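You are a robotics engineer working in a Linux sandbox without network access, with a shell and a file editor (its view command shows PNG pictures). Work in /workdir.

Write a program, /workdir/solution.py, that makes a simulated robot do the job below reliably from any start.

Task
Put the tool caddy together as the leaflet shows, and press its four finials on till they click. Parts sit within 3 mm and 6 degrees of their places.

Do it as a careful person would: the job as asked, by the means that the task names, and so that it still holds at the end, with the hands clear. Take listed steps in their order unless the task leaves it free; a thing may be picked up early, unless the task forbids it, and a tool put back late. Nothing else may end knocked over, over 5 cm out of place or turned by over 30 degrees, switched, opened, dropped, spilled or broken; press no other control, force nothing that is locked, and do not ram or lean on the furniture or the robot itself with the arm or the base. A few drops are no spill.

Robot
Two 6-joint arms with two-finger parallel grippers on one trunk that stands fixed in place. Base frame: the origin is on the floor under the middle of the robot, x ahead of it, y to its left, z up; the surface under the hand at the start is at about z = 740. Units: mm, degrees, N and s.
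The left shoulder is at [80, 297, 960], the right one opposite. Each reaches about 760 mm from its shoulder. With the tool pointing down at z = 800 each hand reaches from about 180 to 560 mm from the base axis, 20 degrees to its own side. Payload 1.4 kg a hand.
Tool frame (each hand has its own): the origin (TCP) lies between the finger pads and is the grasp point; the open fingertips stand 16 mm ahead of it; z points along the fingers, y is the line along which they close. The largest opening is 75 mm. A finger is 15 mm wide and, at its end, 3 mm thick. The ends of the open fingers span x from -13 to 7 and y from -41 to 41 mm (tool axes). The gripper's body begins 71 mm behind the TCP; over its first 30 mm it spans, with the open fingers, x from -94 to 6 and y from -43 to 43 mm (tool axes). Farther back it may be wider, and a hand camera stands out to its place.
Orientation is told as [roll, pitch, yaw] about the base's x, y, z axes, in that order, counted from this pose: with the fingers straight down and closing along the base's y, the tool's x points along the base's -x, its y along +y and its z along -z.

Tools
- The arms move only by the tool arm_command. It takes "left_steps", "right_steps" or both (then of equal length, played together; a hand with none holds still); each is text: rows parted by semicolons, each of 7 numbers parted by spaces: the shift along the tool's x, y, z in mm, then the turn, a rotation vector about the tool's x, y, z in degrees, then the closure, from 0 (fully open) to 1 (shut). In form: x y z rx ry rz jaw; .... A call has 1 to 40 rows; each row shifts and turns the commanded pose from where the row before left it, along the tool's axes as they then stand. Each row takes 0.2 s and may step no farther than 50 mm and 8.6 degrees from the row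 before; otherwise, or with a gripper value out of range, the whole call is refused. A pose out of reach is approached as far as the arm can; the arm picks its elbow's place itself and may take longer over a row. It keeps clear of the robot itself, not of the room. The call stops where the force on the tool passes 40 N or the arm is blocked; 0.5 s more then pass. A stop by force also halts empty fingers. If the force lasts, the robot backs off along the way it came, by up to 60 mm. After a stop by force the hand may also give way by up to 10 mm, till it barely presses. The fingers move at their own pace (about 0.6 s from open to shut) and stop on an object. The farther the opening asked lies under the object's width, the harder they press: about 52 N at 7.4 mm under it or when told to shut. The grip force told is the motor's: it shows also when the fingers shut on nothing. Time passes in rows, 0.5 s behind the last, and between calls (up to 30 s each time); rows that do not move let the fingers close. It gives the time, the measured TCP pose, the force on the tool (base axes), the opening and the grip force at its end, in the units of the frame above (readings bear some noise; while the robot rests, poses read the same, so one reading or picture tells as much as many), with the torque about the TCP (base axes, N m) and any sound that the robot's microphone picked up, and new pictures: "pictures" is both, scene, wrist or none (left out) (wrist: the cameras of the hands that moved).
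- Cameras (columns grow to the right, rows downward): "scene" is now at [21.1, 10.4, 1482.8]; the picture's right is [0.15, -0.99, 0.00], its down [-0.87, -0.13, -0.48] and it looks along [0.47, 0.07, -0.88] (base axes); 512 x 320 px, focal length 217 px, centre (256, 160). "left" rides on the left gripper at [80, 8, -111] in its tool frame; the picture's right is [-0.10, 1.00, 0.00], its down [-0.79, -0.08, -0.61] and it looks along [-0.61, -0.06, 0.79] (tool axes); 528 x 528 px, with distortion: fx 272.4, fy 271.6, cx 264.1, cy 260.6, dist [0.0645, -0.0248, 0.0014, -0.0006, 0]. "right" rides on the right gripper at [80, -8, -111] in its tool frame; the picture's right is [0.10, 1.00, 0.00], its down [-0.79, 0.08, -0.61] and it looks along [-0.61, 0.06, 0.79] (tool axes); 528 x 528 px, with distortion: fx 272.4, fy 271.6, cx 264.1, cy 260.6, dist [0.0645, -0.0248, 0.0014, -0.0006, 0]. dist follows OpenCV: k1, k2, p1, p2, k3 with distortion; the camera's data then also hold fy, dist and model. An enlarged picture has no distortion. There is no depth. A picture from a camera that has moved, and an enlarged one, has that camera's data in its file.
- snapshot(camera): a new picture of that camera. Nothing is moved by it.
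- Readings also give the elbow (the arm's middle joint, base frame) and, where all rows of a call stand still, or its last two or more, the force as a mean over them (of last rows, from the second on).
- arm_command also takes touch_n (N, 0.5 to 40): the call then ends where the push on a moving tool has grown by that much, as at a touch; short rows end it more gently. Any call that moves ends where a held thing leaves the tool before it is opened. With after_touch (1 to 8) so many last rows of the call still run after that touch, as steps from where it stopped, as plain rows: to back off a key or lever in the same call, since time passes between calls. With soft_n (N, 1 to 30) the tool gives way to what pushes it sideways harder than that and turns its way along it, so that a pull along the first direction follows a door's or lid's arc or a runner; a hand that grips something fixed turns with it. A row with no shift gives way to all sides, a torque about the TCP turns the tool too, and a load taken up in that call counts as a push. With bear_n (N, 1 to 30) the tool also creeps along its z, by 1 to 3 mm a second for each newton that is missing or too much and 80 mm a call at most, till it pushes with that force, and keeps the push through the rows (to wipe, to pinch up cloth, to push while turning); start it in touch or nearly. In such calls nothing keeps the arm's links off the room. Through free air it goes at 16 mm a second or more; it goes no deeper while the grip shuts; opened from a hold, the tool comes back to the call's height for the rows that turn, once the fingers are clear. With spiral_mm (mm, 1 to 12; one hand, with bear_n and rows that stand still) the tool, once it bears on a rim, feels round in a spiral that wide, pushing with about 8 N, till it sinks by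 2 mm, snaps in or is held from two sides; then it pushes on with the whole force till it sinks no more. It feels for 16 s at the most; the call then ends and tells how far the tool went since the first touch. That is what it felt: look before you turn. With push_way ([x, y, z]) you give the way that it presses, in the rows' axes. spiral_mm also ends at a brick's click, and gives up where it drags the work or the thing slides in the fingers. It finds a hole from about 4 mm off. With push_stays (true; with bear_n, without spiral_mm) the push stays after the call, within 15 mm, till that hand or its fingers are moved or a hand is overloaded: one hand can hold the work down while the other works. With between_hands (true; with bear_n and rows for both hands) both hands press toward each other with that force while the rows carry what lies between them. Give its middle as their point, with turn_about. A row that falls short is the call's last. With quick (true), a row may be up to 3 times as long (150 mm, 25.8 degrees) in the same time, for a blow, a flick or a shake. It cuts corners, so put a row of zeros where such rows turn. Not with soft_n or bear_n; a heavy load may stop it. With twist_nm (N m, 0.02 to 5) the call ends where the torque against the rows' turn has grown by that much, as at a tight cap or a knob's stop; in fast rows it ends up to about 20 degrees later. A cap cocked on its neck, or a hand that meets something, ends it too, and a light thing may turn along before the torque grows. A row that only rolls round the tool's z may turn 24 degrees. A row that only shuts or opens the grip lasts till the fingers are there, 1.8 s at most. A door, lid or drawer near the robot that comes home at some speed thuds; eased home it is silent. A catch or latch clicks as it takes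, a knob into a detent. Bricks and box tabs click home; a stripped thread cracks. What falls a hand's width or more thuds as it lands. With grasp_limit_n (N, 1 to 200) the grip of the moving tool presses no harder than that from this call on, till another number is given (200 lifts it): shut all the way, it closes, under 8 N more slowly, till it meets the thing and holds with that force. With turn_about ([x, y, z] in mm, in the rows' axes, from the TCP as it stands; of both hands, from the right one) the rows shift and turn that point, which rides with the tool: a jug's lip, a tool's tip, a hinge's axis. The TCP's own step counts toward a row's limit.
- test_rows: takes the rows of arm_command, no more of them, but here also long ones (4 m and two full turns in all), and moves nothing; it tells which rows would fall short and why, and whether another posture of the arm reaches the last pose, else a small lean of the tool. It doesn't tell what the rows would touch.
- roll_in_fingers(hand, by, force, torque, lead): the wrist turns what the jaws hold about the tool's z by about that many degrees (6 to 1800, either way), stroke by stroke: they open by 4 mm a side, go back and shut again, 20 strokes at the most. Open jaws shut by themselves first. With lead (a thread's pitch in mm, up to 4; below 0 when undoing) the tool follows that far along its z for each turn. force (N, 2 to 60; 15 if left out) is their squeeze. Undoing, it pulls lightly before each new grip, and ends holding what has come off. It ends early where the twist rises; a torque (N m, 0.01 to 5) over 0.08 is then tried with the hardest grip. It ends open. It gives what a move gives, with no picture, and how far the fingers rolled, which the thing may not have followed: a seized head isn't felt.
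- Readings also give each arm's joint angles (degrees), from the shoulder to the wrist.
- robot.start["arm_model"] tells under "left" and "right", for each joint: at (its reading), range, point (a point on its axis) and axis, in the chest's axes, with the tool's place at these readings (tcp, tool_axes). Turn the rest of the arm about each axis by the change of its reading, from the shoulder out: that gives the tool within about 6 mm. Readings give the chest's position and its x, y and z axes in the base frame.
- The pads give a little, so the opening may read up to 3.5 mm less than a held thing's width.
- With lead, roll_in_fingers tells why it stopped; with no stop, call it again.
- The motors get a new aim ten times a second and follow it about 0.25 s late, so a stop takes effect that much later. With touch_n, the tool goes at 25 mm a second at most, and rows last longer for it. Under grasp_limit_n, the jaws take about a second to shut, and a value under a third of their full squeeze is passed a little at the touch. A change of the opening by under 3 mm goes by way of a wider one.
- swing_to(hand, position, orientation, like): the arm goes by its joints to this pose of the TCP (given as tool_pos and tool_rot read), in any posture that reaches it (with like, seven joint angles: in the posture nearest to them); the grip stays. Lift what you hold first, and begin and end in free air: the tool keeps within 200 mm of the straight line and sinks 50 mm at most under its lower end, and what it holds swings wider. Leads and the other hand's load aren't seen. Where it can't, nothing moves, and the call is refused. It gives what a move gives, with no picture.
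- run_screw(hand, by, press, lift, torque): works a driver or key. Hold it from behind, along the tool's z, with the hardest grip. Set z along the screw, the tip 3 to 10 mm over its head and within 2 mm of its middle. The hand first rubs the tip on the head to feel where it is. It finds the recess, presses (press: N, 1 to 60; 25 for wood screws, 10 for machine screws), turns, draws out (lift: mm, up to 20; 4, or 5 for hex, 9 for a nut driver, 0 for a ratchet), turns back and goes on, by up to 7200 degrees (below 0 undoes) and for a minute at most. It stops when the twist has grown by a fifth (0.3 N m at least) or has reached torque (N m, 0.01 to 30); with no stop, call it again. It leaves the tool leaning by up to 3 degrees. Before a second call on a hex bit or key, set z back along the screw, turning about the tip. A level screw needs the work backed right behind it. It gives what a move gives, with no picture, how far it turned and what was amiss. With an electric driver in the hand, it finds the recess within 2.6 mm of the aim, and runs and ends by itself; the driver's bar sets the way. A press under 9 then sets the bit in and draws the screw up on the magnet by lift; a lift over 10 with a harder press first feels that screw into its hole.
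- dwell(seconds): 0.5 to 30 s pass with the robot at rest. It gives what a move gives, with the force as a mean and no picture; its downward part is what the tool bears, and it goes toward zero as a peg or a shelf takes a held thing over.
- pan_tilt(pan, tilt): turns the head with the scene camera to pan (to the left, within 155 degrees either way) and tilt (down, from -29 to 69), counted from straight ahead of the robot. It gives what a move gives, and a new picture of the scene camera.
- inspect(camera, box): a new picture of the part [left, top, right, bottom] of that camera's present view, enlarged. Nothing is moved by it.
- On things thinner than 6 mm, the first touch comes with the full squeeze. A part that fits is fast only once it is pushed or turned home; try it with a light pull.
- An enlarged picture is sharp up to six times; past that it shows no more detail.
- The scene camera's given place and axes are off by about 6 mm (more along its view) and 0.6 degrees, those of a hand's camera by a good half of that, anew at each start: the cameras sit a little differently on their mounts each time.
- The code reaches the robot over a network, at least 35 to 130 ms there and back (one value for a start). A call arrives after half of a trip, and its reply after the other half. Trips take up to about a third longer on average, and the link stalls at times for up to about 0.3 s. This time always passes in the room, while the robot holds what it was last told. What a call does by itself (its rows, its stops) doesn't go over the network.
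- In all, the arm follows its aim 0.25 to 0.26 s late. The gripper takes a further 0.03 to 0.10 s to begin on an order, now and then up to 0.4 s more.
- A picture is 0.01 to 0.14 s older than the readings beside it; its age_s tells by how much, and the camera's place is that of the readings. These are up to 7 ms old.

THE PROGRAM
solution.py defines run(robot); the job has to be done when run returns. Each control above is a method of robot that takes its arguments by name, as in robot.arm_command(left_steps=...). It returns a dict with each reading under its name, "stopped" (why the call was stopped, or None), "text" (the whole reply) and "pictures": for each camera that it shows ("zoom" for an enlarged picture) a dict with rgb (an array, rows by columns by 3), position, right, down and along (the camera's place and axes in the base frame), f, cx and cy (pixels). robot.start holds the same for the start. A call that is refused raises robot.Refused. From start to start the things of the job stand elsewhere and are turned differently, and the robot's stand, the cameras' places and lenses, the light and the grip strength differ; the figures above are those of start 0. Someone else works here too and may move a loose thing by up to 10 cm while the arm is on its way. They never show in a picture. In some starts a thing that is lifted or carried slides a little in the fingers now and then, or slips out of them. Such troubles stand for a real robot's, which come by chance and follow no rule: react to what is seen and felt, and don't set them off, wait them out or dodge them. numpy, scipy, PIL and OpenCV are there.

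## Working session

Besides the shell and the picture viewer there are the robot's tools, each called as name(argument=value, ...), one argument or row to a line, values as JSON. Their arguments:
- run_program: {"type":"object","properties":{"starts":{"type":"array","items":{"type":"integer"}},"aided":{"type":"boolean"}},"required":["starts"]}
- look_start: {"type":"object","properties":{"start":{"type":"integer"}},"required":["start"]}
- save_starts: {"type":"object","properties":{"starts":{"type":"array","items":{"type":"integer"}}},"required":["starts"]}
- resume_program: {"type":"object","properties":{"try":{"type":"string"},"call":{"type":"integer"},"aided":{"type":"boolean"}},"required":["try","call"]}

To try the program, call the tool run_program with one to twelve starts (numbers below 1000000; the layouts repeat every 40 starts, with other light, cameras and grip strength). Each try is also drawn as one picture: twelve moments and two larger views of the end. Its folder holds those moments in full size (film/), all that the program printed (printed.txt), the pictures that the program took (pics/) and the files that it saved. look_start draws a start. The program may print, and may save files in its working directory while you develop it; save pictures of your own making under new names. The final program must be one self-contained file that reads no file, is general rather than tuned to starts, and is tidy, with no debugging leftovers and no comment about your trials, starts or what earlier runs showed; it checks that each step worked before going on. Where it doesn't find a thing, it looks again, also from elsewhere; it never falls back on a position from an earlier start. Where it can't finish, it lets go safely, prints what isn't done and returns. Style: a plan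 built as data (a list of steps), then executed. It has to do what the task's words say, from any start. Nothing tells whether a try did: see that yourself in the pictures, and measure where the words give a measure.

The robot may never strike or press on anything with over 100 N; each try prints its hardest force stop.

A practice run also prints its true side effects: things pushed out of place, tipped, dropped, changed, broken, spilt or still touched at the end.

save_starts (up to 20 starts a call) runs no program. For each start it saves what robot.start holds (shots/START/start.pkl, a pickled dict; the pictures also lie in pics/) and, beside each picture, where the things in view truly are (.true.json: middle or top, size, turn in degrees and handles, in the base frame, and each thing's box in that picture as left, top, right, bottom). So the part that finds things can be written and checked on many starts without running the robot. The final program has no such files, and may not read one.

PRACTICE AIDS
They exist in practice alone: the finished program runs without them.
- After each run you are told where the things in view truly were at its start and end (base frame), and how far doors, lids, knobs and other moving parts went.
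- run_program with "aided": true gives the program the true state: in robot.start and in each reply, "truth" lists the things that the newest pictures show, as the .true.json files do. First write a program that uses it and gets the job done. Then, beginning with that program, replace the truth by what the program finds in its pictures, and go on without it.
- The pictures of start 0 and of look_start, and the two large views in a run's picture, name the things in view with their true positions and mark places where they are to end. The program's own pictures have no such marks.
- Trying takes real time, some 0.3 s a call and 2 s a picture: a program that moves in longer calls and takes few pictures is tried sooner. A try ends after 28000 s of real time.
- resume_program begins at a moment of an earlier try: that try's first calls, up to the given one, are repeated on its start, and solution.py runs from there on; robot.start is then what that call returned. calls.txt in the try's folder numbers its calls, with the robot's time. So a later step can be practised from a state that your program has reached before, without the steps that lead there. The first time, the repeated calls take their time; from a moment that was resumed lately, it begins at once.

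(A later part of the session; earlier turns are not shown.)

```bash
cd /workdir && cat src/g_kinds.py src/h_bench.py
```

```text
# ----------------------------------------------------------------------------
# The kit: how each kind of part is gripped, and where the leaflet puts it
# ----------------------------------------------------------------------------

BASE_TOP, RACK_TOP, RACK_PITCH = TABLE_Z + 16, TABLE_Z + 20, 42.0


@dataclasses.dataclass(eq=False)
class Grip:
    """Ways to take hold of something: (tool pose in its frame, cost) pairs, each at any of the turns."""
    ways: list
    turns: tuple
    width: float
    gap: float

    def __post_init__(self):
        self.costs = np.array([cost for _, cost in self.ways])

    def tools(self, frames):
        """The tool poses, by frame, by way and by turn."""
        return frames[..., None, None, :, :] @ np.array([[spin(z=a) @ way for a in self.turns] for way, _ in self.ways])


@dataclasses.dataclass(eq=False)
class Kind:
    """Seats are frames on the base. Heights are over a seat: `entry` is where the part begins to go in."""
    name: str
    shape: Shape
    grip: Grip
    seats: list
    entry: float
    lift: float
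    feet: list
    guide: str = ""


def leaning(x, z, lean):
    """A tool pose with the fingers closing along y, and pointing away from the hand's camera by `lean`."""
    return tool_pose((x, 0, z), (0, -lean, 0))


def by_tips(z, lean):
    """The same, with the lowest corner of the fingertips at height z."""
    return leaning(4 * np.sin(np.radians(lean)), z + 6 * abs(np.sin(np.radians(lean))), lean) @ shift(z=-16)


def board_grip(spots):
    leans = {12: 0.0, 0: 0.5, 24: 1.0, -12: 3.0}
    return Grip([(leaning(x, z, lean), cost + more) for (x, z), cost in spots.items() for lean, more in leans.items()],
                (0, 180), 6, 17)


def rib_grip(pitch, depth):
    """The fingertips reach into two neighbouring slots and pinch the wood between them."""
    return Grip([(by_tips(-depth, lean), cost) for lean, cost in ((0, 0), (12, 0.5), (24, 3), (-12, 2))],
                (0, 180), pitch - 7.5, pitch - 3.4)


def ends(half):
    return [(-half, 0, 0), (half, 0, 0)]


CORNERS = [flat(POST_X * x, POST_Y * y, 0, yaw) for x, y, yaw in ((-1, -1, 0), (1, -1, 90), (1, 1, 180), (-1, 1, 270))]
POST = Kind("post", make_post(),
            Grip([(spin(z=yaw) @ leaning(-1, 60, lean), cost) for yaw in (0, 90, 180, 270)
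                  for lean, cost in ((15, 0), (0, 0.5), (30, 1.5), (42, 5.5), (-15, 3))], (0,), 22, 44),
            CORNERS, entry=14, lift=45, feet=[(0, 0, -14)])
DIVIDER = Kind("divider", make_divider(), board_grip({(14, 44): 0}),
               [flat(x, 0, -7, 90) for x in (-SLOT_X, SLOT_X)], entry=7, lift=60, feet=ends(49))
LONG_PANEL = Kind("long panel", make_panel(77.4), board_grip({(-10, 52): 0, (-10, 64): 1.5, (0, 52): 0.5, (0, 64): 2}),
                  [shift(y=y) for y in (-POST_Y, POST_Y)], entry=81, lift=85, feet=ends(77), guide="post")
SHORT_PANEL = Kind("short panel", make_panel(47.4), board_grip({(0, 52): 0, (-10, 52): 0.5, (0, 62): 1.5}),
                   [flat(x, 0, 0, 90) for x in (-POST_X, POST_X)], entry=81, lift=85, feet=ends(47), guide="post")
HANDLE = Kind("handle board", make_handle(), board_grip({(-8, 70): 0, (0, 116): 2}),
              [shift()], entry=70, lift=40, feet=ends(79), guide="divider")
FINIAL = Kind("finial", make_finial(),
              Grip([(by_tips(2, lean), cost) for lean, cost in ((10, 0), (0, 0.3), (20, 0.7), (30, 2), (40, 5), (-15, 3), (-30, 9), (-45, 11))],
                   tuple(range(0, 360, 15)), 26, 46),
              [corner @ shift(z=70) for corner in CORNERS], entry=11, lift=35, feet=[(0, 0, 0)], guide="post")

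IN_POST_RACK = [(POST, flat(58 * k - 87, 0, 0, yaw)) for k, yaw in enumerate((0, -90, 90, 0))]
IN_PANEL_RACK = [(kind, shift(0, RACK_PITCH * (k - 3), -14))
                 for k, kind in enumerate([DIVIDER] * 2 + [SHORT_PANEL] * 2 + [LONG_PANEL] * 2 + [HANDLE])]

BASE_RIB, RACK_RIB = rib_grip(2 * SLOT_X, 6.5), rib_grip(RACK_PITCH, 9)
ACROSS_RACK = Grip([(by_tips(-14, lean), cost) for lean, cost in ((0, 0), (15, 0), (30, 2), (-15, 2))], (0, 180), 52, 70)
KINDS = [POST, DIVIDER, LONG_PANEL, SHORT_PANEL, HANDLE, FINIAL]
# ----------------------------------------------------------------------------
# The bench: where everything is, and looking at it
# ----------------------------------------------------------------------------

TRUNK = (Shape([box(-100, 166, -470, 470, 790, 884)]), np.eye(4))
PARKED = {name: tool_pose((230, 390 * side, 1000), (0, 0, 35 * side)) for name, side in SIDE.items()}


class Bench:
    def __init__(self, robot):
        self.robot, self.belief = robot, Belief()
        self.arms = [Arm(robot, self.belief, name) for name in SIDE]
        self.head = Body(self.belief, "head")
        self.base = Body(self.belief, "base", make_base())
        self.panel_rack = Body(self.belief, "panel rack", make_rack(40, 145))
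        self.post_rack = Body(self.belief, "post rack", make_rack(110, 26))
        self.stands = {self.base: BASE_TOP, self.panel_rack: RACK_TOP, self.post_rack: RACK_TOP}
        self.parts, self.table, self.walls, self.homes = [], None, [], {}
        for rack, contents, doubt in ((self.post_rack, IN_POST_RACK, (0.3, 0.3, 0.05, 0.2, 0.2, 1.0)),
                                      (self.panel_rack, IN_PANEL_RACK, (1.0, 0.3, 0.05, 0.4, 0.1, 0.3))):
            for kind, seat in contents:
                self.add(kind).put(rack, seat, doubt)
        for arm in self.arms:
            fingers = Body(self.belief, "fingers", make_open_fingers())
            fingers.put(arm, np.eye(4), [0.05] * 6)
            observe({arm.camera: [View(robot.start["pictures"][arm.name])]}, fingers, [], least=0.4)

    def add(self, kind):
        self.parts.append(Body(self.belief, kind.name, kind.shape, kind))
        return self.parts[-1]

    def lose(self, part):
        part.holder = part.seat = None
        if part.kind is FINIAL:
            self.parts.remove(part)

    def on(self, holder):
        return [part for part in self.parts if part.holder is holder]

    def held(self):
        return [part for part in self.parts if part.holder in self.arms]

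    def loose(self):
        return [part for part in self.on(None) if self.known(part)]

    def bodies(self, *but):
        return [body for body in (*self.stands, *self.parts) if body not in but and self.known(body)]

    def known(self, body):
        return body.seat is not None and (body.holder not in self.stands or body.holder.seat is not None)

    def solids(self, *but):
        return [body.solid() for body in self.bodies(*but)] + self.walls

    def free_seats(self, kind):
        taken = [part.seat[:3, 3] for part in self.parts if part.kind is kind and part.fitted]
        return [seat for seat in kind.seats if all(norm(seat[:3, 3] - place) > 5 for place in taken)]

    def waiting(self, kind):
        return [part for part in self.parts if part.kind is kind and not part.fitted and self.known(part)]

    def guides(self, kind, seat):
        """The fitted parts into which, or onto which, a part goes."""
        return [part for part in self.parts if part.fitted and part.name == kind.guide
                and kind.shape.distance(carry(inv(seat) @ part.seat, [(0, 0, 65)]))[0] < 12]

    def target(self, kind, seat):
        """Where a part has to go, with its guides standing as they do."""
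        guides = self.guides(kind, seat)
        if guides:
            meant = np.array([carry(inv(seat) @ guide.seat, (0, 0, 70)) for guide in guides])
            off = np.array([carry(inv(seat) @ guide.local(), (0, 0, 70)) for guide in guides]) - meant
            yaw = np.degrees((off[:, 1] * meant[:, 0]).sum() / ((meant[:, 0] ** 2).sum() + 1))
            seat = seat @ flat(*off.mean(0)[:2], 0, yaw)
        return self.base.frame() @ seat

    def on_top(self, points):
        """How far points lie inside the edge of the table."""
        return -(points[..., :2] @ self.table[:, :2].T + self.table[:, 2]).max(-1)

    # The head's camera

    def head_picture(self, overview, points):
        """An enlarged picture of the head's camera that shows these points."""
        overview.frame = self.head.frame()
        pixels = np.clip(overview.pixels(points), 0, overview.size)
        area = np.clip(np.r_[pixels.min(0) - 8, pixels.max(0) + 8], 0, np.tile(overview.size, 2))
        view = View(self.robot.inspect(camera="scene", box=area.astype(int).tolist())["pictures"]["zoom"])
        view.frame = self.head.frame()
        return view

    def survey(self):
        """With the arms parked: finds the table, the leaflet, the base, the racks and the loose finials."""
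        if self.head.seat is None:
            self.overview = View(self.robot.pan_tilt(pan=0, tilt=62)["pictures"]["scene"])
            self.head.put(None, self.overview.frame, (6, 6, 8, 0.6, 0.6, 0.6))
        ground = Ground([self.head_picture(self.overview, np.array(box(*xs, *ys, TABLE_Z, TABLE_Z)))
                         for xs in ((470, 880), (180, 470)) for ys in ((-600, 0), (0, 600))])
        unknown = ground.cover([TRUNK] + [body.solid() for arm in self.arms for body in (arm, *self.on(arm))], 10)
        top = np.concatenate(ground.wide(ground.bare & ~unknown))
        self.table = ConvexHull(ground.places(top)).equations
        unknown |= ~cv2.dilate(filled(ground.size, top).astype(np.uint8), disc(8)).astype(bool)
        for stand in self.stands:
            self.find_stand(ground, stand, unknown)
            if stand.seat is None:
                raise Trouble(f"the {stand.name} is not to be seen")
            unknown |= ground.cover([body.solid() for body in (stand, *self.on(stand))], 8)
        self.walls = []
        for cells in ground.wide(~ground.bare & ~unknown):
            outline = ground.places(cells[ConvexHull(cells).vertices])
            self.walls.append((Shape([[(x, y, z) for x, y in outline for z in (TABLE_Z, TABLE_Z + 280)]]), np.eye(4)))
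            unknown |= filled(ground.size, cells)
        self.note_finials(ground, unknown)

    def find_stand(self, ground, stand, unknown):
        height, along = self.stands[stand], self.on(stand)
        solids = [(stand.shape, shift(z=height))] + [(part.shape, shift(z=height) @ part.local()) for part in along]
        guesses = [shift(z=height) @ frame for score, frame in ground.find(solids, unknown) if score > 0.55]
        old, saved = stand.seat, self.belief.save() if stand.seat is not None else None
        if old is not None:
            guesses = [frame for frame in guesses if abs(wrap(yaw_of(frame) - yaw_of(stand.frame()))) < 90]
        if not guesses:
            return
        view = self.head_picture(self.overview, np.concatenate([carry(guesses[0] @ shift(z=-height) @ frame, shape.corners)
                                                                for shape, frame in solids]))
        tried = []
        for frame in guesses:
            stand.put(None, frame, on_table(6, 3))
            saved_now = self.belief.save()
            score = observe({self.head: [view]}, stand, self.bodies(stand, *along), along, least=0.3)
            tried.append((score, frame, self.belief.save()))
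            self.belief.restore(saved_now)
        score, stand.seat, learnt = max(tried, key=lambda entry: entry[0])
        if score < 0.3 and old is not None:
            stand.seat, learnt = old, saved
        self.belief.restore(learnt)

    def note_finials(self, ground, unknown):
        """Takes the red things for the loose finials; one that would be hidden stays where it was last seen."""
        places, loose = ground.finials(unknown), [part for part in self.on(None) if part.kind is FINIAL]
        for finial in loose:
            cell = np.clip(ground.cells(carry(finial.frame(), [(0, 0, 15)]))[0], 0, np.subtract(ground.size, 1))
            apart = [norm(place - finial.frame()[:2, 3]) for place in places]
            if min(apart, default=99) < 20:
                places.pop(int(np.argmin(apart)))
                finial.loosen(on_table(5, 0))
            elif ground.bare[tuple(cell.astype(int))]:
                self.parts.remove(finial)
        for place in places[:len(FINIAL.seats) - sum(part.kind is FINIAL for part in self.parts)]:
            self.add(FINIAL).put(None, shift(*place, TABLE_Z), on_table(9, 0))

    # The hands' cameras

    def find_finials(self, arm):
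        """Notes the loose finials that a hand's camera shows."""
        view = arm.picture()
        view.frame = arm.camera.frame()
        ground = Ground([view])
        solids = [TRUNK, arm.solid()] + self.solids(*self.loose())
        self.note_finials(ground, ground.cover(solids, 6) | (self.on_top(ground.everywhere) < -120))

    def watch(self, arm, point, wide):
        """The views of the idle hand, for a second angle on the work at a point; none unless it makes out the base."""
        watcher = next(other for other in self.arms if other is not arm)

        def made_out(view):
            return self.see({watcher.camera: [view]}, self.base, [None], 0.45, 0.4, self.on(self.base))

        if wide and not made_out(watcher.picture()):
            return {}
        view = watcher.close_up(point, 140)
        return {watcher.camera: [view]} if made_out(view) else {}

    def see(self, looks, body, doubts, good, least, along=(), seats=(np.eye(4),)):
        """Fits a body, allowing it more and more doubt, and other seats, till the fit is good; tells if it was found."""
        saved, seat, tried = self.belief.save(), body.seat, []
        for change, doubt in itertools.product(seats, doubts):
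            self.belief.restore(saved)
            body.seat = seat @ change
            score = observe(looks, body, self.arms + self.bodies(body, *along), along, least, doubt)
            tried.append((score - 0.04 * bool(tried), score, body.seat, self.belief.save()))
            if score >= good:
                break
        _, score, body.seat, learnt = max(tried, key=lambda entry: entry[0])
        if score < least:
            body.seat = seat
        self.belief.restore(learnt)
        return score >= least

    def see_stand(self, looks, stand, least=0.44):
        """Finds a stand with its parts, or else by itself, as they may lean."""
        doubts = [on_table(0.5, 0.3), on_table(6, 3)]
        if not any(self.see(looks, stand, doubts, 0.52, least, parts) for parts in dict.fromkeys([tuple(self.on(stand)), ()])):
            raise Trouble(f"the {stand.name} is not where it was")

    def see_part(self, looks, part):
        """Finds a part that stands in a rack, in the base or on the table."""
        if part.holder is None:
            found = self.see(looks, part, [on_table(0.5, 0), on_table(10, 0)], 0.65, 0.5)
        elif part.holder is self.post_rack:
            quarters = [spin(z=yaw) for yaw in (0, 90, 180, 270)]
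            found = self.see(looks, part, [(0.2, 0.2, 0, 0.1, 0.1, 1), (1, 1, 0.5, 2, 2, 3)], 0.66, 0.4, seats=quarters)
        else:
            found = self.see(looks, part, [(0.3, 0.2, 0.05, 0.2, 0.1, 0.2), (2, 1.5, 3, 3, 3, 2)], 0.55, 0.35)
        if not found:
            raise Trouble(f"the {part.name} is not where it was")

    def see_held(self, looks, part):
        """Finds a part in the fingers, where it may have slid."""
        if not self.see(looks, part, [self.in_fingers(part, 0.2, 0.05), self.in_fingers(part, 7, 0.3)], 0.85, 0.3):
            raise Trouble(f"the {part.name} is not seen in the fingers")

    @staticmethod
    def in_fingers(part, along, across):
        """The doubt about a held part, which can shift and turn along the pads far more than across them."""
        axes, roll = part.seat[:3, :3].T ** 2, across if part.kind is FINIAL else min(1.5 * along, 5)
        return np.sqrt(np.r_[axes @ np.square([along, across, along]), axes @ np.square([across, roll, across])])
```

```bash
cd /workdir && cat src/i_choice.py src/j_room.py
```

```text
# ----------------------------------------------------------------------------
# Choosing arms, grips and ways
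# ----------------------------------------------------------------------------

AMPLE, EASY, SCANT, NEVER = 12.0, 10.0, 1.0, -40.0


@dataclasses.dataclass
class Hold:
    """An arm grips a body in one of the ways of a grip, turned about the upright of a frame on that body."""
    score: float
    arm: Arm
    body: Body
    grip: Grip
    way: int
    frame: np.ndarray

    def tool(self):
        return self.body.frame() @ self.frame @ self.grip.ways[self.way][0]


def rate_ways(arm, grip, frames, motions, solids=None):
    """For each way of gripping at the frames, and moving so from there: its rating at its best turn, and that turn."""
    tools = grip.tools(frames)
    rooms = np.min([arm.room(motion @ tools) for motion in motions], axis=0)
    rates = np.minimum(rooms, AMPLE) + 0.02 * rooms - 0.004 * np.abs(inverse(arm.name, tools)[..., 5])
    if solids is not None:
        hand = make_hand(round(grip.gap), True)
        for way_tools, way_rates in zip(tools, rates):
            best = 0.0
            for k in np.argsort(-way_rates):
                if way_rates[k] > best:
                    clear = np.interp(clearance([(hand, way_tools[k])], solids, 9), (-9, -5, 0, 9), (-5, SCANT, 4, AMPLE))
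                    way_rates[k] = min(way_rates[k], clear + 0.05 * way_rates[k])
                    best = max(best, way_rates[k])
    return np.maximum(rates.max(-1), NEVER), np.take(grip.turns, rates.argmax(-1))


def rate_taking(bench, arm, part, frames, solids=None):
    """The ratings for taking a part; while one of its kind is held, that one keeps its arm and its way."""
    rates, turns = rate_ways(arm, part.kind.grip, frames, (np.eye(4), shift(z=part.kind.lift)), solids)
    if part.holder in bench.arms:
        rates = np.where((part.holder is arm) & (np.arange(rates.shape[-1]) == part.way), AMPLE, NEVER) + 0 * rates
    return rates, turns


def rate_setting(arm, kind, frames, solids=None):
    return rate_ways(arm, kind.grip, frames, (np.eye(4), shift(z=kind.entry + 16)), solids)


def join_rates(grip, taking, setting):
    """From ratings by (arm, part, way) and by (arm, seat, way): the scores by (arm, part, seat, way)."""
    a, b = taking[..., :, None, :], setting[..., None, :, :]
    low = np.minimum(a, b)
    return np.where(low < SCANT, low - 10, low + 0.1 * (np.maximum(a, b) - AMPLE) - grip.costs)


def pairings(scores):
    """All orders of seats for the parts, and how easy the hardest job of each order is."""
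    parts, seats = scores.shape[-3:-1]
    orders = np.array(list(itertools.permutations(range(seats), parts)))
    jobs = scores.max((-4, -1))[..., np.arange(parts), orders]
    return orders, 0.85 * jobs.min(-1) + 0.15 * jobs.mean(-1)


def choose_job(bench, kind):
    """The hold and the seat of the first job in the best pairing of the waiting parts with the free seats."""
    parts, seats, arms = bench.waiting(kind), bench.free_seats(kind), bench.arms
    taking = np.array([[rate_taking(bench, arm, part, part.frame(), bench.solids(part, part.holder)) for part in parts]
                       for arm in arms])
    setting = np.array([[rate_setting(arm, kind, bench.base.frame() @ seat, bench.solids(
        bench.base, *bench.held(), *(bench.guides(kind, seat) if kind is FINIAL else ()))) for seat in seats] for arm in arms])
    scores = join_rates(kind.grip, taking[:, :, 0], setting[:, :, 0])
    orders, eases = pairings(scores)
    i, j = max(enumerate(orders[eases.argmax()]), key=lambda ij: (parts[ij[0]].holder in arms, scores[:, ij[0], ij[1]].max()))
    a, way = np.unravel_index(scores[:, i, j].argmax(), scores[:, i, j].shape)
    hold = Hold(scores[a, i, j, way], arms[a], parts[i], kind.grip, way, spin(z=taking[a, i, 1, way]))
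    return hold, seats[j] @ spin(z=setting[a, j, 1, way])


def choose_hold(bench, grips, motions, solids_for):
    """The best hold of a free hand among some grips, each a (body, frame on it, grip, cost)."""
    holds = []
    for (body, frame, grip, cost), arm in itertools.product(grips, bench.arms):
        if not bench.on(arm):
            rates, turns = rate_ways(arm, grip, body.frame() @ frame, motions, solids_for(body))
            scores = np.where(rates < SCANT, NEVER, rates - grip.costs - cost)
            way = scores.argmax()
            holds.append(Hold(scores[way], arm, body, grip, way, frame @ spin(z=turns[way])))
    return max((hold for hold in holds if hold.score > NEVER), key=lambda hold: hold.score, default=None)


def choose_route(bench, arm, goal, gap):
    """Joint angles, row by row, of the lowest route to a posture that keeps the hand and its load clear."""
    held = bench.on(arm)
    mine = [(make_hand(round(max(gap, arm.opening)), True), np.eye(4))] + [(part.shape, part.local()) for part in held]
    solids = bench.solids(*held) + [other.solid() for other in bench.arms if other is not arm]

    def clear(tool):
        placed = [(shape, tool @ frame) for shape, frame in mine]
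        points = np.concatenate([carry(frame, shape.corners) for shape, frame in placed])
        return min(clearance(placed, solids), trunk_room(*points.T).min() + 15, points[:, 2].min() - TABLE_Z)

    ends_at = arm.frame(), arm.frame(goal)
    ends_clear = [clear(tool) for tool in ends_at]
    best = (-np.inf, None)
    for height, inward in itertools.product((0, 880, 920, 955, 990, 1025), (0, 60)):
        stops = []
        for tool in ends_at:
            way_in = np.array([60, 300 * SIDE[arm.name]]) - tool[:2, 3]
            if height > tool[2, 3] + 10 or inward:
                stops.append(arm.near(shift(*inward * way_in / norm(way_in), max(height - tool[2, 3], 0)) @ tool))
        route, margin = arm.route(*stops, goal), np.inf
        for q in route[1:-1]:
            tool = arm.frame(q)
            needed = min(25, *(at_end + 0.15 * norm(tool[:3, 3] - end[:3, 3]) for end, at_end in zip(ends_at, ends_clear)))
            margin = min(margin, clear(tool) - needed)
            if margin <= best[0]:
                break
        if margin > best[0]:
            best = (margin, route)
        if margin > -3:
            break
    return best[1]
# ----------------------------------------------------------------------------
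# Choosing where to slide the base and the racks, so that the hands reach
# ----------------------------------------------------------------------------

def slides(bench, stand):
    """The motions on offer for a stand, and what each costs; the first is to stay."""
    if stand is bench.base:
        steps = itertools.product(range(-240, 91, 30), range(-150, 151, 30), (0, -30, 30, -60, 60))
    elif stand is bench.panel_rack:
        steps = [(*stand.frame()[:2, :2] @ (aside, along), yaw)
                 for aside, along, yaw in itertools.product((0, -20, 20), range(-270, 271, 15), (0, -10, 10, -20, 20))]
    else:
        steps = itertools.product(range(-120, 121, 30), range(-120, 121, 30), (0,))
    steps = np.array(sorted(steps, key=norm))
    middle = shift(*stand.frame()[:3, 3])
    motions = np.array([middle @ flat(x, y, 0, yaw) @ inv(middle) for x, y, yaw in steps])
    corners = carry(stand.frame(), stand.shape.corners) if stand is bench.base else stand.frame()[None, :3, 3]
    inside = bench.on_top(corners @ motions[:, :3, :3].transpose(0, 2, 1) + motions[:, None, :3, 3]).min(1)
    keep = inside >= min(8 if stand is bench.base else 70, inside[0])
    return motions[keep], (norm(steps[:, :2], axis=1) / 150 + np.abs(steps[:, 2]) / 60)[keep]


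def ease_after(bench, kind, stand, motions):
    """How easy the hardest job of a kind would be after each motion; a rack is taken to follow the base's needs."""
    def taking(arm, part):
        if part.holder is stand:
            return rate_taking(bench, arm, part, motions @ part.frame())[0]
        rates = rate_taking(bench, arm, part, part.frame()[None])[0]
        if part.holder in bench.stands:
            at_best = rate_taking(bench, arm, part, slides(bench, part.holder)[0] @ part.frame())[0].max(0)
            rates = np.maximum(rates, at_best - (7 if kind is POST else 1))
        return rates

    base = (motions if stand is bench.base else np.eye(4)[None]) @ bench.base.frame()
    taking = np.moveaxis(np.array([[taking(arm, part) for part in bench.waiting(kind)] for arm in bench.arms]), 2, 0)
    setting = np.array([rate_setting(arm, kind, base[:, None] @ np.array(bench.free_seats(kind)))[0] for arm in bench.arms])
    return np.minimum(pairings(join_rates(kind.grip, taking, np.moveaxis(setting, 1, 0)))[1].max(-1), EASY)


def grips_on(bench, stand):
    """Where a stand can be taken hold of: (body, frame on it, grip, cost)."""
    parts = bench.on(stand)
    if stand is bench.base:
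        own = [(spin(z=90), BASE_RIB)] * all(part.kind is POST for part in parts)
    elif stand is bench.panel_rack:
        own = [(shift(y=y), RACK_RIB) for y in RACK_PITCH * np.arange(-2.5, 3)
               if all(abs(part.seat[1, 3] - y) > RACK_PITCH for part in parts)]
    else:
        own = [(shift(x=x), ACROSS_RACK) for x in (0, -58, 58) if not parts]
    return ([(stand, frame, grip, norm(frame[:3, 3]) / 100) for frame, grip in own]
            + [(part, np.eye(4), part.kind.grip, 4 + norm(part.seat[:2, 3]) / 100) for part in parts if part.kind is not FINIAL])


def slid(stand, motion, share):
    """A stand's motion part of the way."""
    return blend(stand.frame(), motion @ stand.frame(), share) @ inv(stand.frame())


def swept(bench, stand, motion):
    """The solids of a stand and its parts at steps along a motion."""
    count = int(norm((motion @ stand.frame() - stand.frame())[:3, 3]) / 40 + abs(yaw_of(motion)) / 20) + 1
    return [(body.shape, slid(stand, motion, k / count) @ body.frame())
            for k in range(count, 0, -1) for body in (stand, *bench.on(stand))]


def stays_in_slot(board, motion):
    """A board drags its rack along only across the slot."""
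    way = inv(board.frame()) @ motion @ board.frame()
    along, across, _ = np.abs(turn((0, 0, -yaw_of(way) / 2)) @ way[:3, 3])
    return along < 4 + 0.2 * across


def hold_for(bench, stand, motion):
    """A hold by which to slide a stand, if only loose finials are in its way."""
    mine = [stand, *bench.on(stand)]
    fixed = bench.solids(*mine, *bench.loose(), *bench.held())
    needed = min(18, clearance([body.solid() for body in mine], fixed))
    if clearance(swept(bench, stand, motion), fixed + [TRUNK], needed) < needed:
        return None
    motions = [shift(z=z) @ slid(stand, motion, share) for share, z in ((0, 0), (0, 35), (0.5, 0), (1, 0), (1, 35))]
    at_goal = [(shape, inv(motion) @ frame) for shape, frame in fixed]
    grips = [grip for grip in grips_on(bench, stand) if grip[0].holder is not bench.panel_rack or stays_in_slot(grip[0], motion)]
    return choose_hold(bench, grips, motions, lambda body: bench.solids(body, stand) + at_goal)


def in_the_way(bench, solids):
    return [part for part in bench.loose() if clearance([part.solid()], solids) < 20]


def choose_slide(bench, stand, kind):
    """The motion of a stand that makes the jobs of a kind, and those to come, markedly easier; or None."""
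    kinds = [later for later in KINDS[KINDS.index(kind):-1]
             if any(stand in (bench.base, part.holder) for part in bench.waiting(later))]
    urgent = kinds if stand is bench.base else [kind]
    if min((ease_after(bench, other, stand, np.eye(4)[None])[0] for other in urgent), default=EASY) > EASY - 3:
        return None
    motions, costs = slides(bench, stand)
    eases = np.array([ease_after(bench, other, stand, motions) for other in kinds])
    values = eases[0] + 0.6 * eases.min(0) + 0.2 * eases.mean(0) - costs
    best = (values[0] + 2, None)
    for k in np.argsort(-values)[:150]:
        if values[k] <= best[0]:
            break
        hold = hold_for(bench, stand, motions[k])
        if hold:
            value = values[k] - len(in_the_way(bench, swept(bench, stand, motions[k]))) - max(6 - hold.score, 0) / 3
            best = max(best, (value, motions[k]), key=lambda entry: entry[0])
    say('slide?', stand.name, 'now', eases[:, 0], 'best', eases[:, values.argmax()], values[0], best[0])
    return best[1]


def choose_spot(bench, arm, part, keep_off):
    """A free place on the table, within easy reach, where a held part can be set down."""
    kind, spots = part.kind, np.array(list(itertools.product(range(230, 520, 25), range(-450, 451, 25), [TABLE_Z + 10])), float)
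    solids = bench.solids(part) + keep_off
    free = np.min([shape.distance(carry(inv(frame), spots)) for shape, frame in solids] + [bench.on_top(spots) + 20], axis=0)
    frames = np.array([shift(x, y, TABLE_Z - kind.feet[0][2]) for x, y, _ in spots])
    rates = {each: rate_setting(each, kind, frames)[0] for each in bench.arms}
    values = np.minimum(rates[arm][:, part.way], EASY) + np.max([rate.min(1) for rate in rates.values()], axis=0) / 4
    values += np.minimum(free - kind.feet[-1][0], 65) / 6 - np.abs(spots[:, 1]) / 150
    for k in np.argsort(-np.where(free - kind.feet[-1][0] > 35, values, -np.inf))[:30]:
        rate, turn_there = rate_setting(arm, kind, frames[k], bench.solids(part))
        if rate[part.way] > 4:
            return frames[k] @ spin(z=turn_there[part.way])
    raise Trouble(f"there is no free place for the {part.name}")
```

```bash
cd /workdir && cat src/k_hands.py src/z_run.py dev/spy.py
```

```text
# ----------------------------------------------------------------------------
# Taking, carrying and fitting
# ----------------------------------------------------------------------------

HOVER = 7.0
PECKS = [(0, 0), (0, 0), (0, 0), (1, 0), (-1, 0), (0, 1), (0, -1), (0, 0)]
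SEATING_N, SNAPPING_N = (10,), (14, 22, 28, 33, 37)
LOOKOUTS = [((330, 170, 960), (190, 140, TABLE_Z)), ((330, 380, 960), (200, 430, TABLE_Z)),
            ((430, 150, 980), (560, 100, TABLE_Z)), ((430, 400, 980), (560, 450, TABLE_Z))]


def go(bench, arm, tool, gap=None):
    gap = arm.gap if gap is None else gap
    arm.follow(choose_route(bench, arm, arm.near(tool), gap), gap, rest=2)


def park(bench, arm):
    """Takes a hand out of the way, to where its camera overlooks the base."""
    tool = PARKED[arm.name]
    if bench.known(bench.base) and not bench.on(arm):
        tool = arm.aimed(tool, carry(bench.base.frame(), (0, 0, 55)))
    off = inv(arm.frame(arm.near(tool))) @ arm.frame()
    if norm(off[:3, 3]) > 50 or norm(turn_of(off)) > 8:
        go(bench, arm, tool)


def travel(bench, arm, tool, gap=None):
    """Takes a hand to or near a pose; the other one is parked first."""
    for other in bench.arms:
        if other is not arm:
            park(bench, other)
    go(bench, arm, tool, gap)


def look_at(bench, arm, body):
    """Finds a stand, a part with its stand, or a loose part with the hand's camera."""
    looks, stand = {arm.camera: [arm.picture()]}, body.holder or body
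    if stand in bench.stands:
        bench.see_stand(looks, stand)
    if body.holder is bench.base:
        looks |= bench.watch(arm, carry(body.frame(), body.shape.middle), wide=False)
    if body not in bench.stands:
        bench.see_part(looks, body)


def above(body, tool):
    """How far a tool has to rise for its fingertips to be level with a body's top."""
    return carry(body.frame(), body.shape.corners)[:, 2].max() - carry(tool, (0, 0, 16))[2]


def take_hold(bench, hold):
    """Brings the fingers round a thing and shuts them."""
    arm, body, grip = hold.arm, hold.body, hold.grip
    rise = above(body, hold.tool()) + 11
    travel(bench, arm, shift(z=rise + 40) @ hold.tool(), grip.gap)
    look_at(bench, arm, body)
    for _ in range(6):
        arm.settle(shift(z=rise) @ hold.tool())
        look_at(bench, arm, body)
        off = carry(inv(shift(z=rise) @ hold.tool()) @ arm.frame(), (0, 0, 16)) - (0, 0, 16)
        say('pre-grasp', off)
        if abs(off[1]) > 2.5 or norm(off) > 5:
            continue
        short = arm.sink_to(hold.tool())
        say('down', (inv(hold.tool()) @ arm.frame())[:3, 3], turn_of(inv(hold.tool()) @ arm.frame()))
        if short < 3:
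            break
        arm.rise(rise - short)
    else:
        raise Trouble(f"the fingers did not get round the {body.name}")
    arm.ease()
    arm.grip(0)
    say('opening', arm.opening)
    if not -4.5 < arm.opening - grip.width < 2:
        raise Trouble(f"the fingers did not shut on the {body.name}")


def release(bench, arm, body, grip):
    """Opens the fingers and draws them off upward."""
    arm.ease()
    arm.grip(grip.gap)
    arm.rise(10, 5)
    arm.rise(above(body, arm.frame()) + 25)
    arm.take_aim()


def check_held(arm, part):
    if arm.opening < part.kind.grip.width - 4.5:
        raise Trouble(f"the {part.name} has slipped out")


def pick(bench, hold):
    arm, part, kind = hold.arm, hold.body, hold.body.kind
    take_hold(bench, hold)
    off = inv(hold.tool()) @ arm.frame()
    tool = kind.grip.ways[hold.way][0] @ pose(off[:3, 3] * (1, 0, 1), turn(turn_of(off) * (0, 1, 0)))
    lift = max(kind.lift, kind.entry + 20) if part.holder is bench.base else kind.lift
    part.put(arm, inv(tool), [0] * 6, tool[:3, 3])
    part.loosen(bench.in_fingers(part, 1.2, 0.35))
    part.way = hold.way
    arm.rise(20, 5)
    arm.rise(lift - 20)
    check_held(arm, part)


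def insert(bench, arm, part, seat):
    """Lowers a held part into its seat; where it meets an edge, lifts it, looks and tries again."""
    kind = part.kind

    def tool(height, aside=(0, 0)):
        return bench.target(kind, seat) @ shift(*aside, height) @ inv(part.local())

    def feet():
        return carry(inv(bench.target(kind, seat)) @ part.frame(), kind.feet) - kind.feet

    def look(close):
        check_held(arm, part)
        points = carry(part.frame(), kind.feet)
        nearest = points[norm(points - arm.camera.frame()[:3, 3], axis=1).argmin()]
        looks = {arm.camera: [arm.picture()] + ([arm.close_up(nearest, 200)] if close else [])}
        bench.see_stand(looks, bench.base, 0.33 if close else 0.44)
        looks |= bench.watch(arm, points.mean(0), wide=not close)
        bench.see_held(looks, part)
        for guide in bench.guides(kind, seat):
            bench.see(looks, guide, [(0.1, 0.1, 0, 0.05, 0.05, 0.3)], 0.5, 0.45)
        say('feet', len(looks), feet().ravel(), 'held', bench.belief[part])

    def line_up(aside):
        for _ in range(2):
            high = feet()[:, 2].mean() - kind.entry - HOVER
            if np.abs(feet()[:, :2] - aside).max() < 1.3 and high > -4 or high > 5:
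                break
            arm.settle(tool(kind.entry + HOVER, aside))
            say('settled', feet().ravel())

    def lower(aside):
        for height in (*np.arange(kind.entry - 10, 2, -13), -7):
            arm.glide(tool(height, aside), 3.5 if height > kind.entry - 25 else 6)
            say('lower', float(height), feet().ravel())
            check_held(arm, part)
            if feet()[:, 2].mean() > height + 8:
                break
        return feet()[:, 2].mean() < min(kind.entry - 4.5, 40)

    def press():
        with contextlib.suppress(Trouble):
            for force in SNAPPING_N if kind is FINIAL else SEATING_N:
                if not arm.clicked:
                    arm.push(force, carry(part.frame(), np.mean(kind.feet, axis=0)))
                    say('pushed', feet().ravel(), arm.opening)
        arm.ease()
        say('eased', feet().ravel())
        return arm.clicked if kind is FINIAL else feet()[:, 2].mean() < 3.5

    travel(bench, arm, tool(kind.entry + 45))
    look(close=False)
    arm.clicked = False
    for aside in PECKS:
        arm.settle(tool(kind.entry + HOVER, aside))
        say('settled', aside, feet().ravel())
        line_up(aside)
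        look(close=True)
        line_up(aside)
        if lower(aside) and press():
            return
        say('MISS', kind.name)
        arm.rise(kind.entry + HOVER + 5 - feet()[:, 2].mean(), 6)
    raise Trouble(f"the {part.name} does not go in")


def let_go(bench, arm, part, seat):
    """Lets go of a part in its seat, and looks whether it sits there."""
    kind, seat = part.kind, inv(bench.base.frame()) @ bench.target(part.kind, seat)
    part.put(bench.base, seat, (0.5, 0.5, 0.3, 0.6, 0.6, 0 if kind is FINIAL else 1.2))
    release(bench, arm, part, kind.grip)
    look_at(bench, arm, part)
    off = inv(seat) @ part.local()
    say('slack', bench.belief[part])
    part.fitted = (carry(off, kind.feet) - kind.feet)[:, 2].max() < 2.5 or kind is FINIAL


def set_down(bench, arm, part, keep_off=()):
    """Stands a held part on a free place of the table."""
    spot = choose_spot(bench, arm, part, list(keep_off))
    travel(bench, arm, shift(z=35) @ spot @ inv(part.local()))
    check_held(arm, part)
    bench.see_held({arm.camera: [arm.picture()]}, part)
    arm.settle(shift(z=10) @ spot @ inv(part.local()))
    arm.glide(shift(z=-6) @ spot @ inv(part.local()), 4)
    part.put(None, flat(*part.frame()[:2, 3], spot[2, 3], yaw_of(part.frame())), on_table(3, 0))
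    release(bench, arm, part, part.kind.grip)
    look_at(bench, arm, part)


def search_finials(bench):
    """Looks with the hands' cameras into the places that are hidden from the head."""
    for (place, point), arm in itertools.product(LOOKOUTS, bench.arms):
        if not bench.waiting(FINIAL):
            mirror = np.array([1, SIDE[arm.name], 1])
            travel(bench, arm, arm.aimed(tool_pose(place * mirror), point * mirror))
            bench.find_finials(arm)


def move_finial(bench, finial, keep_off=()):
    hold = choose_hold(bench, [(finial, np.eye(4), FINIAL.grip, 0)], (np.eye(4), shift(z=FINIAL.lift)), bench.solids)
    if hold:
        pick(bench, hold)
        set_down(bench, hold.arm, finial, keep_off)
    return hold is not None


def slide(bench, stand, goal):
    """Slides a stand over the table, after moving the finials that are in its way."""
    motion = goal @ inv(stand.frame())
    for finial in in_the_way(bench, swept(bench, stand, motion)):
        move_finial(bench, finial, swept(bench, stand, motion))
    hold = hold_for(bench, stand, motion)
    if hold is None:
        raise Trouble(f"the {stand.name} cannot be slid")
    say('SLIDE', stand.name, stand.frame()[:2, 3], '->', goal[:2, 3], yaw_of(motion), hold.arm.name, hold.body.name, hold.score)
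    arm = hold.arm
    take_hold(bench, hold)
    start, tool = stand.frame(), inv(stand.frame()) @ arm.frame()
    bench.homes.setdefault(stand, start)
    length = norm((goal - start)[:3, 3]) + 1.5 * abs(yaw_of(goal @ inv(start)))
    arm.haul(lambda share: blend(start, goal, share) @ tool, length)
    now = arm.frame() @ inv(tool)
    stand.put(None, flat(*now[:2, 3], bench.stands[stand], yaw_of(now)), on_table(3, 2))
    release(bench, arm, hold.body, hold.grip)
    look_at(bench, arm, stand)
    say('slid', (inv(goal) @ stand.frame())[:3, 3], yaw_of(inv(goal) @ stand.frame()))
# ----------------------------------------------------------------------------
# The steps of the job
# ----------------------------------------------------------------------------

def clear_hands(bench, _=None):
    """Lifts the hands off whatever they are at, and parks them."""
    for arm in bench.arms:
        for part in bench.on(arm):
            if arm.opening < part.kind.grip.width - 4.5:
                bench.lose(part)
        if bench.table is None:
            arm.follow(arm.route(arm.near(PARKED[arm.name])))
        elif norm(arm.frame()[:3, 3] - PARKED[arm.name][:3, 3]) > 50:
            arm.ease()
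            if not bench.on(arm) and arm.gap == 0:
                arm.grip(arm.opening + 8)
            arm.rise(20, 5)
            arm.rise(925 - arm.frame()[2, 3])
            arm.take_aim()
            park(bench, arm)


def take_stock(bench, _=None):
    """Finds everything anew."""
    clear_hands(bench)
    bench.survey()
    for body in bench.bodies(): body.holder is None and say(body.name, body.frame()[:3, 3], yaw_of(body.frame()))
    for part in bench.held():
        if part.kind is FINIAL:
            set_down(bench, part.holder, part)


def empty_hands(bench, _=None):
    for part in bench.held():
        set_down(bench, part.holder, part)


def fit_all(bench, kind):
    """Fits the parts of a kind one by one, first sliding the base or their rack where the hands would not reach."""
    while bench.free_seats(kind):
        if kind is FINIAL:
            search_finials(bench)
        if not bench.waiting(kind):
            raise Trouble(f"a {kind.name} is not to be seen")
        for stand in dict.fromkeys([bench.base] + [part.holder for part in bench.waiting(kind)]):
            motion = choose_slide(bench, stand, kind) if stand in bench.stands else None
            if motion is not None:
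                slide(bench, stand, motion @ stand.frame())
        hold, seat = choose_job(bench, kind)
        if kind is FINIAL and hold.score < 4 and move_finial(bench, hold.body):
            hold, seat = choose_job(bench, kind)
        arm, part = hold.arm, hold.body
        say('JOB', kind.name, hold.score, arm.name, part.frame()[:3, 3], kind.grip.ways[hold.way][0][:3, 3], 'lean', np.degrees(np.arccos(-kind.grip.ways[hold.way][0][2, 2])), seat[:3, 3])
        if hold.score < -9:
            raise Trouble(f"a {kind.name} or its seat is out of reach")
        if part.holder is not arm:
            pick(bench, hold)
        insert(bench, arm, part, seat)
        let_go(bench, arm, part, seat)
        if not part.fitted:
            raise Trouble(f"the {kind.name} does not sit right")


def put_back(bench, _):
    """Slides the racks that were moved back to where they stood."""
    for rack, home in list(bench.homes.items()):
        def astray():
            return norm((rack.frame() - home)[:3, 3]) > 22 or abs(yaw_of(inv(home) @ rack.frame())) > 12

        if rack is not bench.base and astray():
            slide(bench, rack, home)
            if astray():
                raise Trouble(f"the {rack.name} is not back in its place")


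PLAN = [("find the parts", take_stock, None),
        ("stand the four posts in the base", fit_all, POST),
        ("set the two dividers into their slots", fit_all, DIVIDER),
        ("slide the two long panels between the posts", fit_all, LONG_PANEL),
        ("slide the two short panels between the posts", fit_all, SHORT_PANEL),
        ("set the handle board into the dividers", fit_all, HANDLE),
        ("press the four finials on", fit_all, FINIAL),
        ("put the racks back", put_back, None),
        ("take the hands away", clear_hands, None)]
GIVING_UP = [(empty_hands, None), (put_back, None), (clear_hands, None)]
TRIES = 6


def carry_out(bench, action, subject, tries=TRIES):
    """Does a step; after trouble it takes stock and tries again."""
    for attempt in range(tries):
        try:
            if attempt and action is not take_stock:
                take_stock(bench)
            action(bench, subject)
            return True
        except (Trouble, bench.robot.Refused) as trouble:
            print(f"Trouble: {trouble}.")
            say('TROUBLE', trouble)
    return False


def run(robot):
    bench = Bench(robot)
    for k, (_, action, subject) in enumerate(PLAN):
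        if not carry_out(bench, action, subject):
            print("Not done:", "; ".join(name for name, _, _ in PLAN[k:]))
            for step in GIVING_UP:
                carry_out(bench, *step, tries=2)
            return
    print("The caddy is put together.")
# ---- development only ----
import pickle, time, traceback
np.set_printoptions(precision=2, suppress=True, linewidth=200)
LOG = {'calls': [], 'obs': [], 'lines': [], 'data': []}
def say(*a):
    t = LOG['calls'][-1][2].get('t') if LOG['calls'] else 0
    LOG['lines'].append(f"[{len(LOG['calls'])}] " + ' '.join(str(np.round(x, 2)) if isinstance(x, (float, np.ndarray)) else str(x) for x in a))
class Spy:
    def __init__(s, robot): s._r = robot; s.start = robot.start; s.Refused = robot.Refused
    def __getattr__(s, name):
        f = getattr(s._r, name)
        def call(**k):
            r = f(**k)
            LOG['calls'].append((name, k, {a: b for a, b in r.items() if a not in ('pictures',)}))
            for c, p in (r.get('pictures') or {}).items(): p['id'] = LOG['pics'] = LOG.get('pics', -1) + 1
            if r.get('stopped'): say('STOPPED', r['stopped'])
            return r
        return call
_View_init = View.__init__
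def _init(self, picture):
    _View_init(self, picture); self.id = picture.get('id')
View.__init__ = _init
_observe = observe
def observe(looks, body, others, along=(), *a, **k):
    camera = list(looks)[0]; before = body.frame(); eyes0 = [c.frame() for c in looks for v in looks[c]]; t0 = time.process_time()
    score = _observe(looks, body, others, along, *a, **k)
    rel = inv(inv(eyes0[0]) @ before) @ inv(camera.frame()) @ body.frame()
    LOG['obs'].append(dict(n=len(LOG['calls']), ids=[v.id for c in looks for v in looks[c]], cam=camera.name, eyes0=eyes0, eyes=[c.frame() for c in looks for v in looks[c]], before=before, score=score,
        things=[(b.name, b.frame()) for b in (body, *along)], others=[(b.name, b.frame(), getattr(b, 'opening', None)) for b in others]))
    say(f"obs{len(LOG['obs'])-1}", '+'.join(c.name[0] for c in looks), body.name, f"s={score:.2f}", rel[:3, 3].round(1), turn_of(rel).round(1), f"{time.process_time()-t0:.1f}s")
    return score
class Enough(BaseException): pass
_take_stock = take_stock
def take_stock(bench, _=None):
    LOG['stocks'] = LOG.get('stocks', 0) + 1
    if LOG['stocks'] > globals().get('MOST_STOCKS', 3): raise Enough()
    _take_stock(bench)
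_run = run
def run(robot):
    t0 = time.time()
    try: _run(Spy(robot))
    except Enough: print('ENOUGH')
    except Exception: say(traceback.format_exc()); print(traceback.format_exc()[-900:])
    finally:
        pickle.dump(LOG, open('log.pkl', 'wb')); open('log.txt', 'w').write('\n'.join(LOG['lines']) + '\n')
        print('real %.0f s, calls %d' % (time.time() - t0, len(LOG['calls'])))
```

```bash
cd /workdir/dev && cat t17.py replay.py fake.py t16.py; cat ../lg.sh; cat ../lay.py
```

```text
from replay import *
b=bench_of('019_start19')
for a in b.arms:
  for p in [(280,150),(280,-100),(400,50),(520,150),(520,-100)]:
    T=a.aimed(PARKED[a.name],np.array([*p,811.]));print(a.name,p,a.joints(T).round(),a.room(T).round(1),(T@a.camera.seat)[:3,3].round())
  for pl,pt in LOOKOUTS:
    m=np.array([1,SIDE[a.name],1]);T=a.aimed(tool_pose(pl*m),pt*m);print('  look',a.joints(T).round(),a.room(T).round(1),(T@a.camera.seat)[:3,3].round())
b.base.seat=shift(60)@b.base.seat
for p,s in zip(b.waiting(POST),POST.seats): p.put(b.base,s,[0]*6);p.fitted=True
t=time.time();m=choose_slide(b,b.panel_rack,DIVIDER);print(time.time()-t)
h=hold_for(b,b.panel_rack,m);print((m@b.panel_rack.frame()-b.panel_rack.frame())[:2,3],yaw_of(m),h.body.name,h.score)
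# a bench rebuilt from the first survey of a logged run
from ov import *
import lib,builtins
exec(open('/workdir/src/z_run.py').read(),lib.__dict__)
def say(*a): print(*[np.round(x,1) if isinstance(x,(float,np.ndarray)) else x for x in a])
builtins.say=say
class Replay:
    Refused=KeyError
    def __init__(s,run):
        s.d,s.L,s.fs=load(run);s.start=pickle.load(open(f"/workdir/shots/{run.split('start')[1]}/start.pkl",'rb'));s.k=0;s.p=0
    def __getattr__(s,name):
        def call(**k):
            if name=='arm_command' and s.L['calls'][s.k][0]!=name: return s.last
            while s.L['calls'][s.k][0]!=name: s.k+=1
            r=dict(s.L['calls'][s.k][2]);s.k+=1
            if name in('pan_tilt','inspect','snapshot'):
                r['pictures']={{'pan_tilt':'scene','inspect':'zoom'}.get(name,k.get('camera')):loadpic(s.fs[s.p])};s.p+=1
            else: s.last=r
            return r
        return call
def bench_of(run):
    b=Bench(Replay(run));lib.take_stock(b);return b
# a bench built from true layouts, for trying the choices without the robot
from lib import *
def say(*a): print(*[np.round(x,1) if isinstance(x,(float,np.ndarray)) else x for x in a])
import builtins;builtins.say=say
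class R: pass
def things(s):
    th={}
    for c in ['scene','left','right']:
        for t in json.load(open(f'../shots/{s}/pics/000_{c}.true.json'))['things']: th[(t['name'],tuple(t['centre']))]=t
    return list(th.values())
EDGE={0:190,1:190,2:275,3:330,4:230,5:190,6:190,7:190,8:290,9:190}
def fake(s):
    r=R();r.start=pickle.load(open(f'../shots/{s}/start.pkl','rb'));b=Bench(r);tr=things(s);T=lambda n:[t for t in tr if t['name']==n]
    t=T('caddy base')[0];b.base.put(None,truepose(t,756),[0]*6)
    t=max(T('short panel'),key=lambda t:t['centre'][0]);b.panel_rack.put(None,truepose(t,760),[0]*6)
    t=max(T('grooved post'),key=lambda t:t['centre'][1]);b.post_rack.put(None,truepose(t,760)@shift(87),[0]*6)
    for t in T('turned finial'): b.add(FINIAL).put(None,shift(*t['centre'][:2],740),[0]*6)
    near=min(min(carry(x.frame(),x.shape.corners)[:,0]) for x in b.bodies())
    b.table=ConvexHull(rectangle(EDGE.get(s,max(190,near-30)),900,-520,620)).equations
    for a in b.arms: a.q=a.aim=a.near(PARKED[a.name])
    return b
def shake(b,rs):
    for st in b.stands: st.seat=shift(*rs.normal(size=2)*(25,15))@st.seat@spin(z=rs.normal()*(60 if st is b.base else 6))
def movefin(b,f,off,out):
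    h=choose_hold(b,[(f,np.eye(4),FINIAL.grip,0)],(np.eye(4),shift(z=35)),b.solids)
    if h is None: out.append('fin-STUCK');return False
    f.way=h.way;spot=choose_spot(b,h.arm,f,off);out.append(f"fin{h.score:.0f}>({spot[0,3]:.0f},{spot[1,3]:.0f})");f.seat=shift(*spot[:3,3]);return True
def doslide(b,st,m,out):
    for f in in_the_way(b,swept(b,st,m)): movefin(b,f,swept(b,st,m),out)
    h=hold_for(b,st,m)
    if h is None: out.append('NOHOLD');return
    b.homes.setdefault(st,st.frame());d=(m@st.seat-st.seat)[:2,3];st.seat=m@st.seat
    out.append(f"[{st.name[:3]} {d[0]:.0f},{d[1]:.0f},{yaw_of(m):.0f} {h.arm.name[0]}:{h.body.name[:3]}{h.score:.0f}]")
if __name__=='__main__':
    builtins.say=lambda *a:None;import lib;lib.say=builtins.say
    for s in map(int,sys.argv[1:]):
        b=fake(s%100);out=[];t0=time.time()
        if s>=100: shake(b,np.random.default_rng(s))
        for kind in KINDS:
          out.append('|')
          while b.waiting(kind):
            for st in dict.fromkeys([b.base]+[p.holder for p in b.waiting(kind)]):
                m=choose_slide(b,st,kind) if st in b.stands else None
                if m is not None: doslide(b,st,m,out)
            h,seat=choose_job(b,kind)
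            if kind is FINIAL and h.score<4 and movefin(b,h.body,[],out): h,seat=choose_job(b,kind)
            out.append(f"{h.arm.name[0]}{h.score:.0f}"+(f"/{np.degrees(np.arccos(-kind.grip.ways[h.way][0][2,2])):.0f}" if h.score<10 else ''));h.body.put(b.base,seat,[0]*6);h.body.fitted=True
        for r,home in list(b.homes.items()):
            if r is not b.base: doslide(b,r,home@inv(r.frame()),out)
        print(s,' '.join(out),f'{time.time()-t0:.0f}s',flush=True)
from replay import *
b=bench_of('019_start19')
print([ (w.corners.min(0).round(),w.corners.max(0).round()) for w,_ in b.walls]); print(b.table.round(2))
b.base.seat=shift(60)@b.base.seat
for p,s in zip(b.waiting(POST),POST.seats): p.put(b.base,s,[0]*6);p.fitted=True
st=b.panel_rack;ms,cs=slides(b,st);e=ease_after(b,DIVIDER,st,ms)
for m,x in zip(ms,e):
    d=(m@st.frame()-st.frame())[:2,3]
    if x<0: continue
    mine=[st,*b.on(st)];fixed=b.solids(*mine,*b.loose());h=hold_for(b,st,m)
    print(d.round(),round(x,1),round(clearance(swept(b,st,m),fixed),1),round(clearance(swept(b,st,m),[TRUNK]),1),h and (h.arm.name,h.body.name,round(h.score,1)))
#!/bin/bash
# lg.sh run from to [pattern to drop]
sed -E 's/ +/ /g; s/\[ /[/g; s/ \]/]/g; s/-?0\.0*([] ])/0\1/g' runs/$1/log.txt | awk -F'[][]' -v a=$2 -v b=$3 '$2>=a && $2<=b' | grep -v -E "${4:-^$}" | cut -c1-${5:-130}
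import json,glob,sys
for s in range(int(sys.argv[1]),int(sys.argv[2])):
    th={}
    for c in ['scene','left','right']:
        for t in json.load(open(f'shots/{s}/pics/000_{c}.true.json'))['things']:
            th[(t['name'],tuple(t['centre']))]=t
    print('---',s)
    names={}
    for (n,c),t in th.items(): names.setdefault(n,[]).append(t)
    for n,ts in names.items():
        print('  ',n,ts[0]['size'],' '.join(f"({t['centre'][0]:.0f},{t['centre'][1]:.0f},{t['centre'][2]:.0f}|{t['yaw']:.0f})" for t in ts))
```

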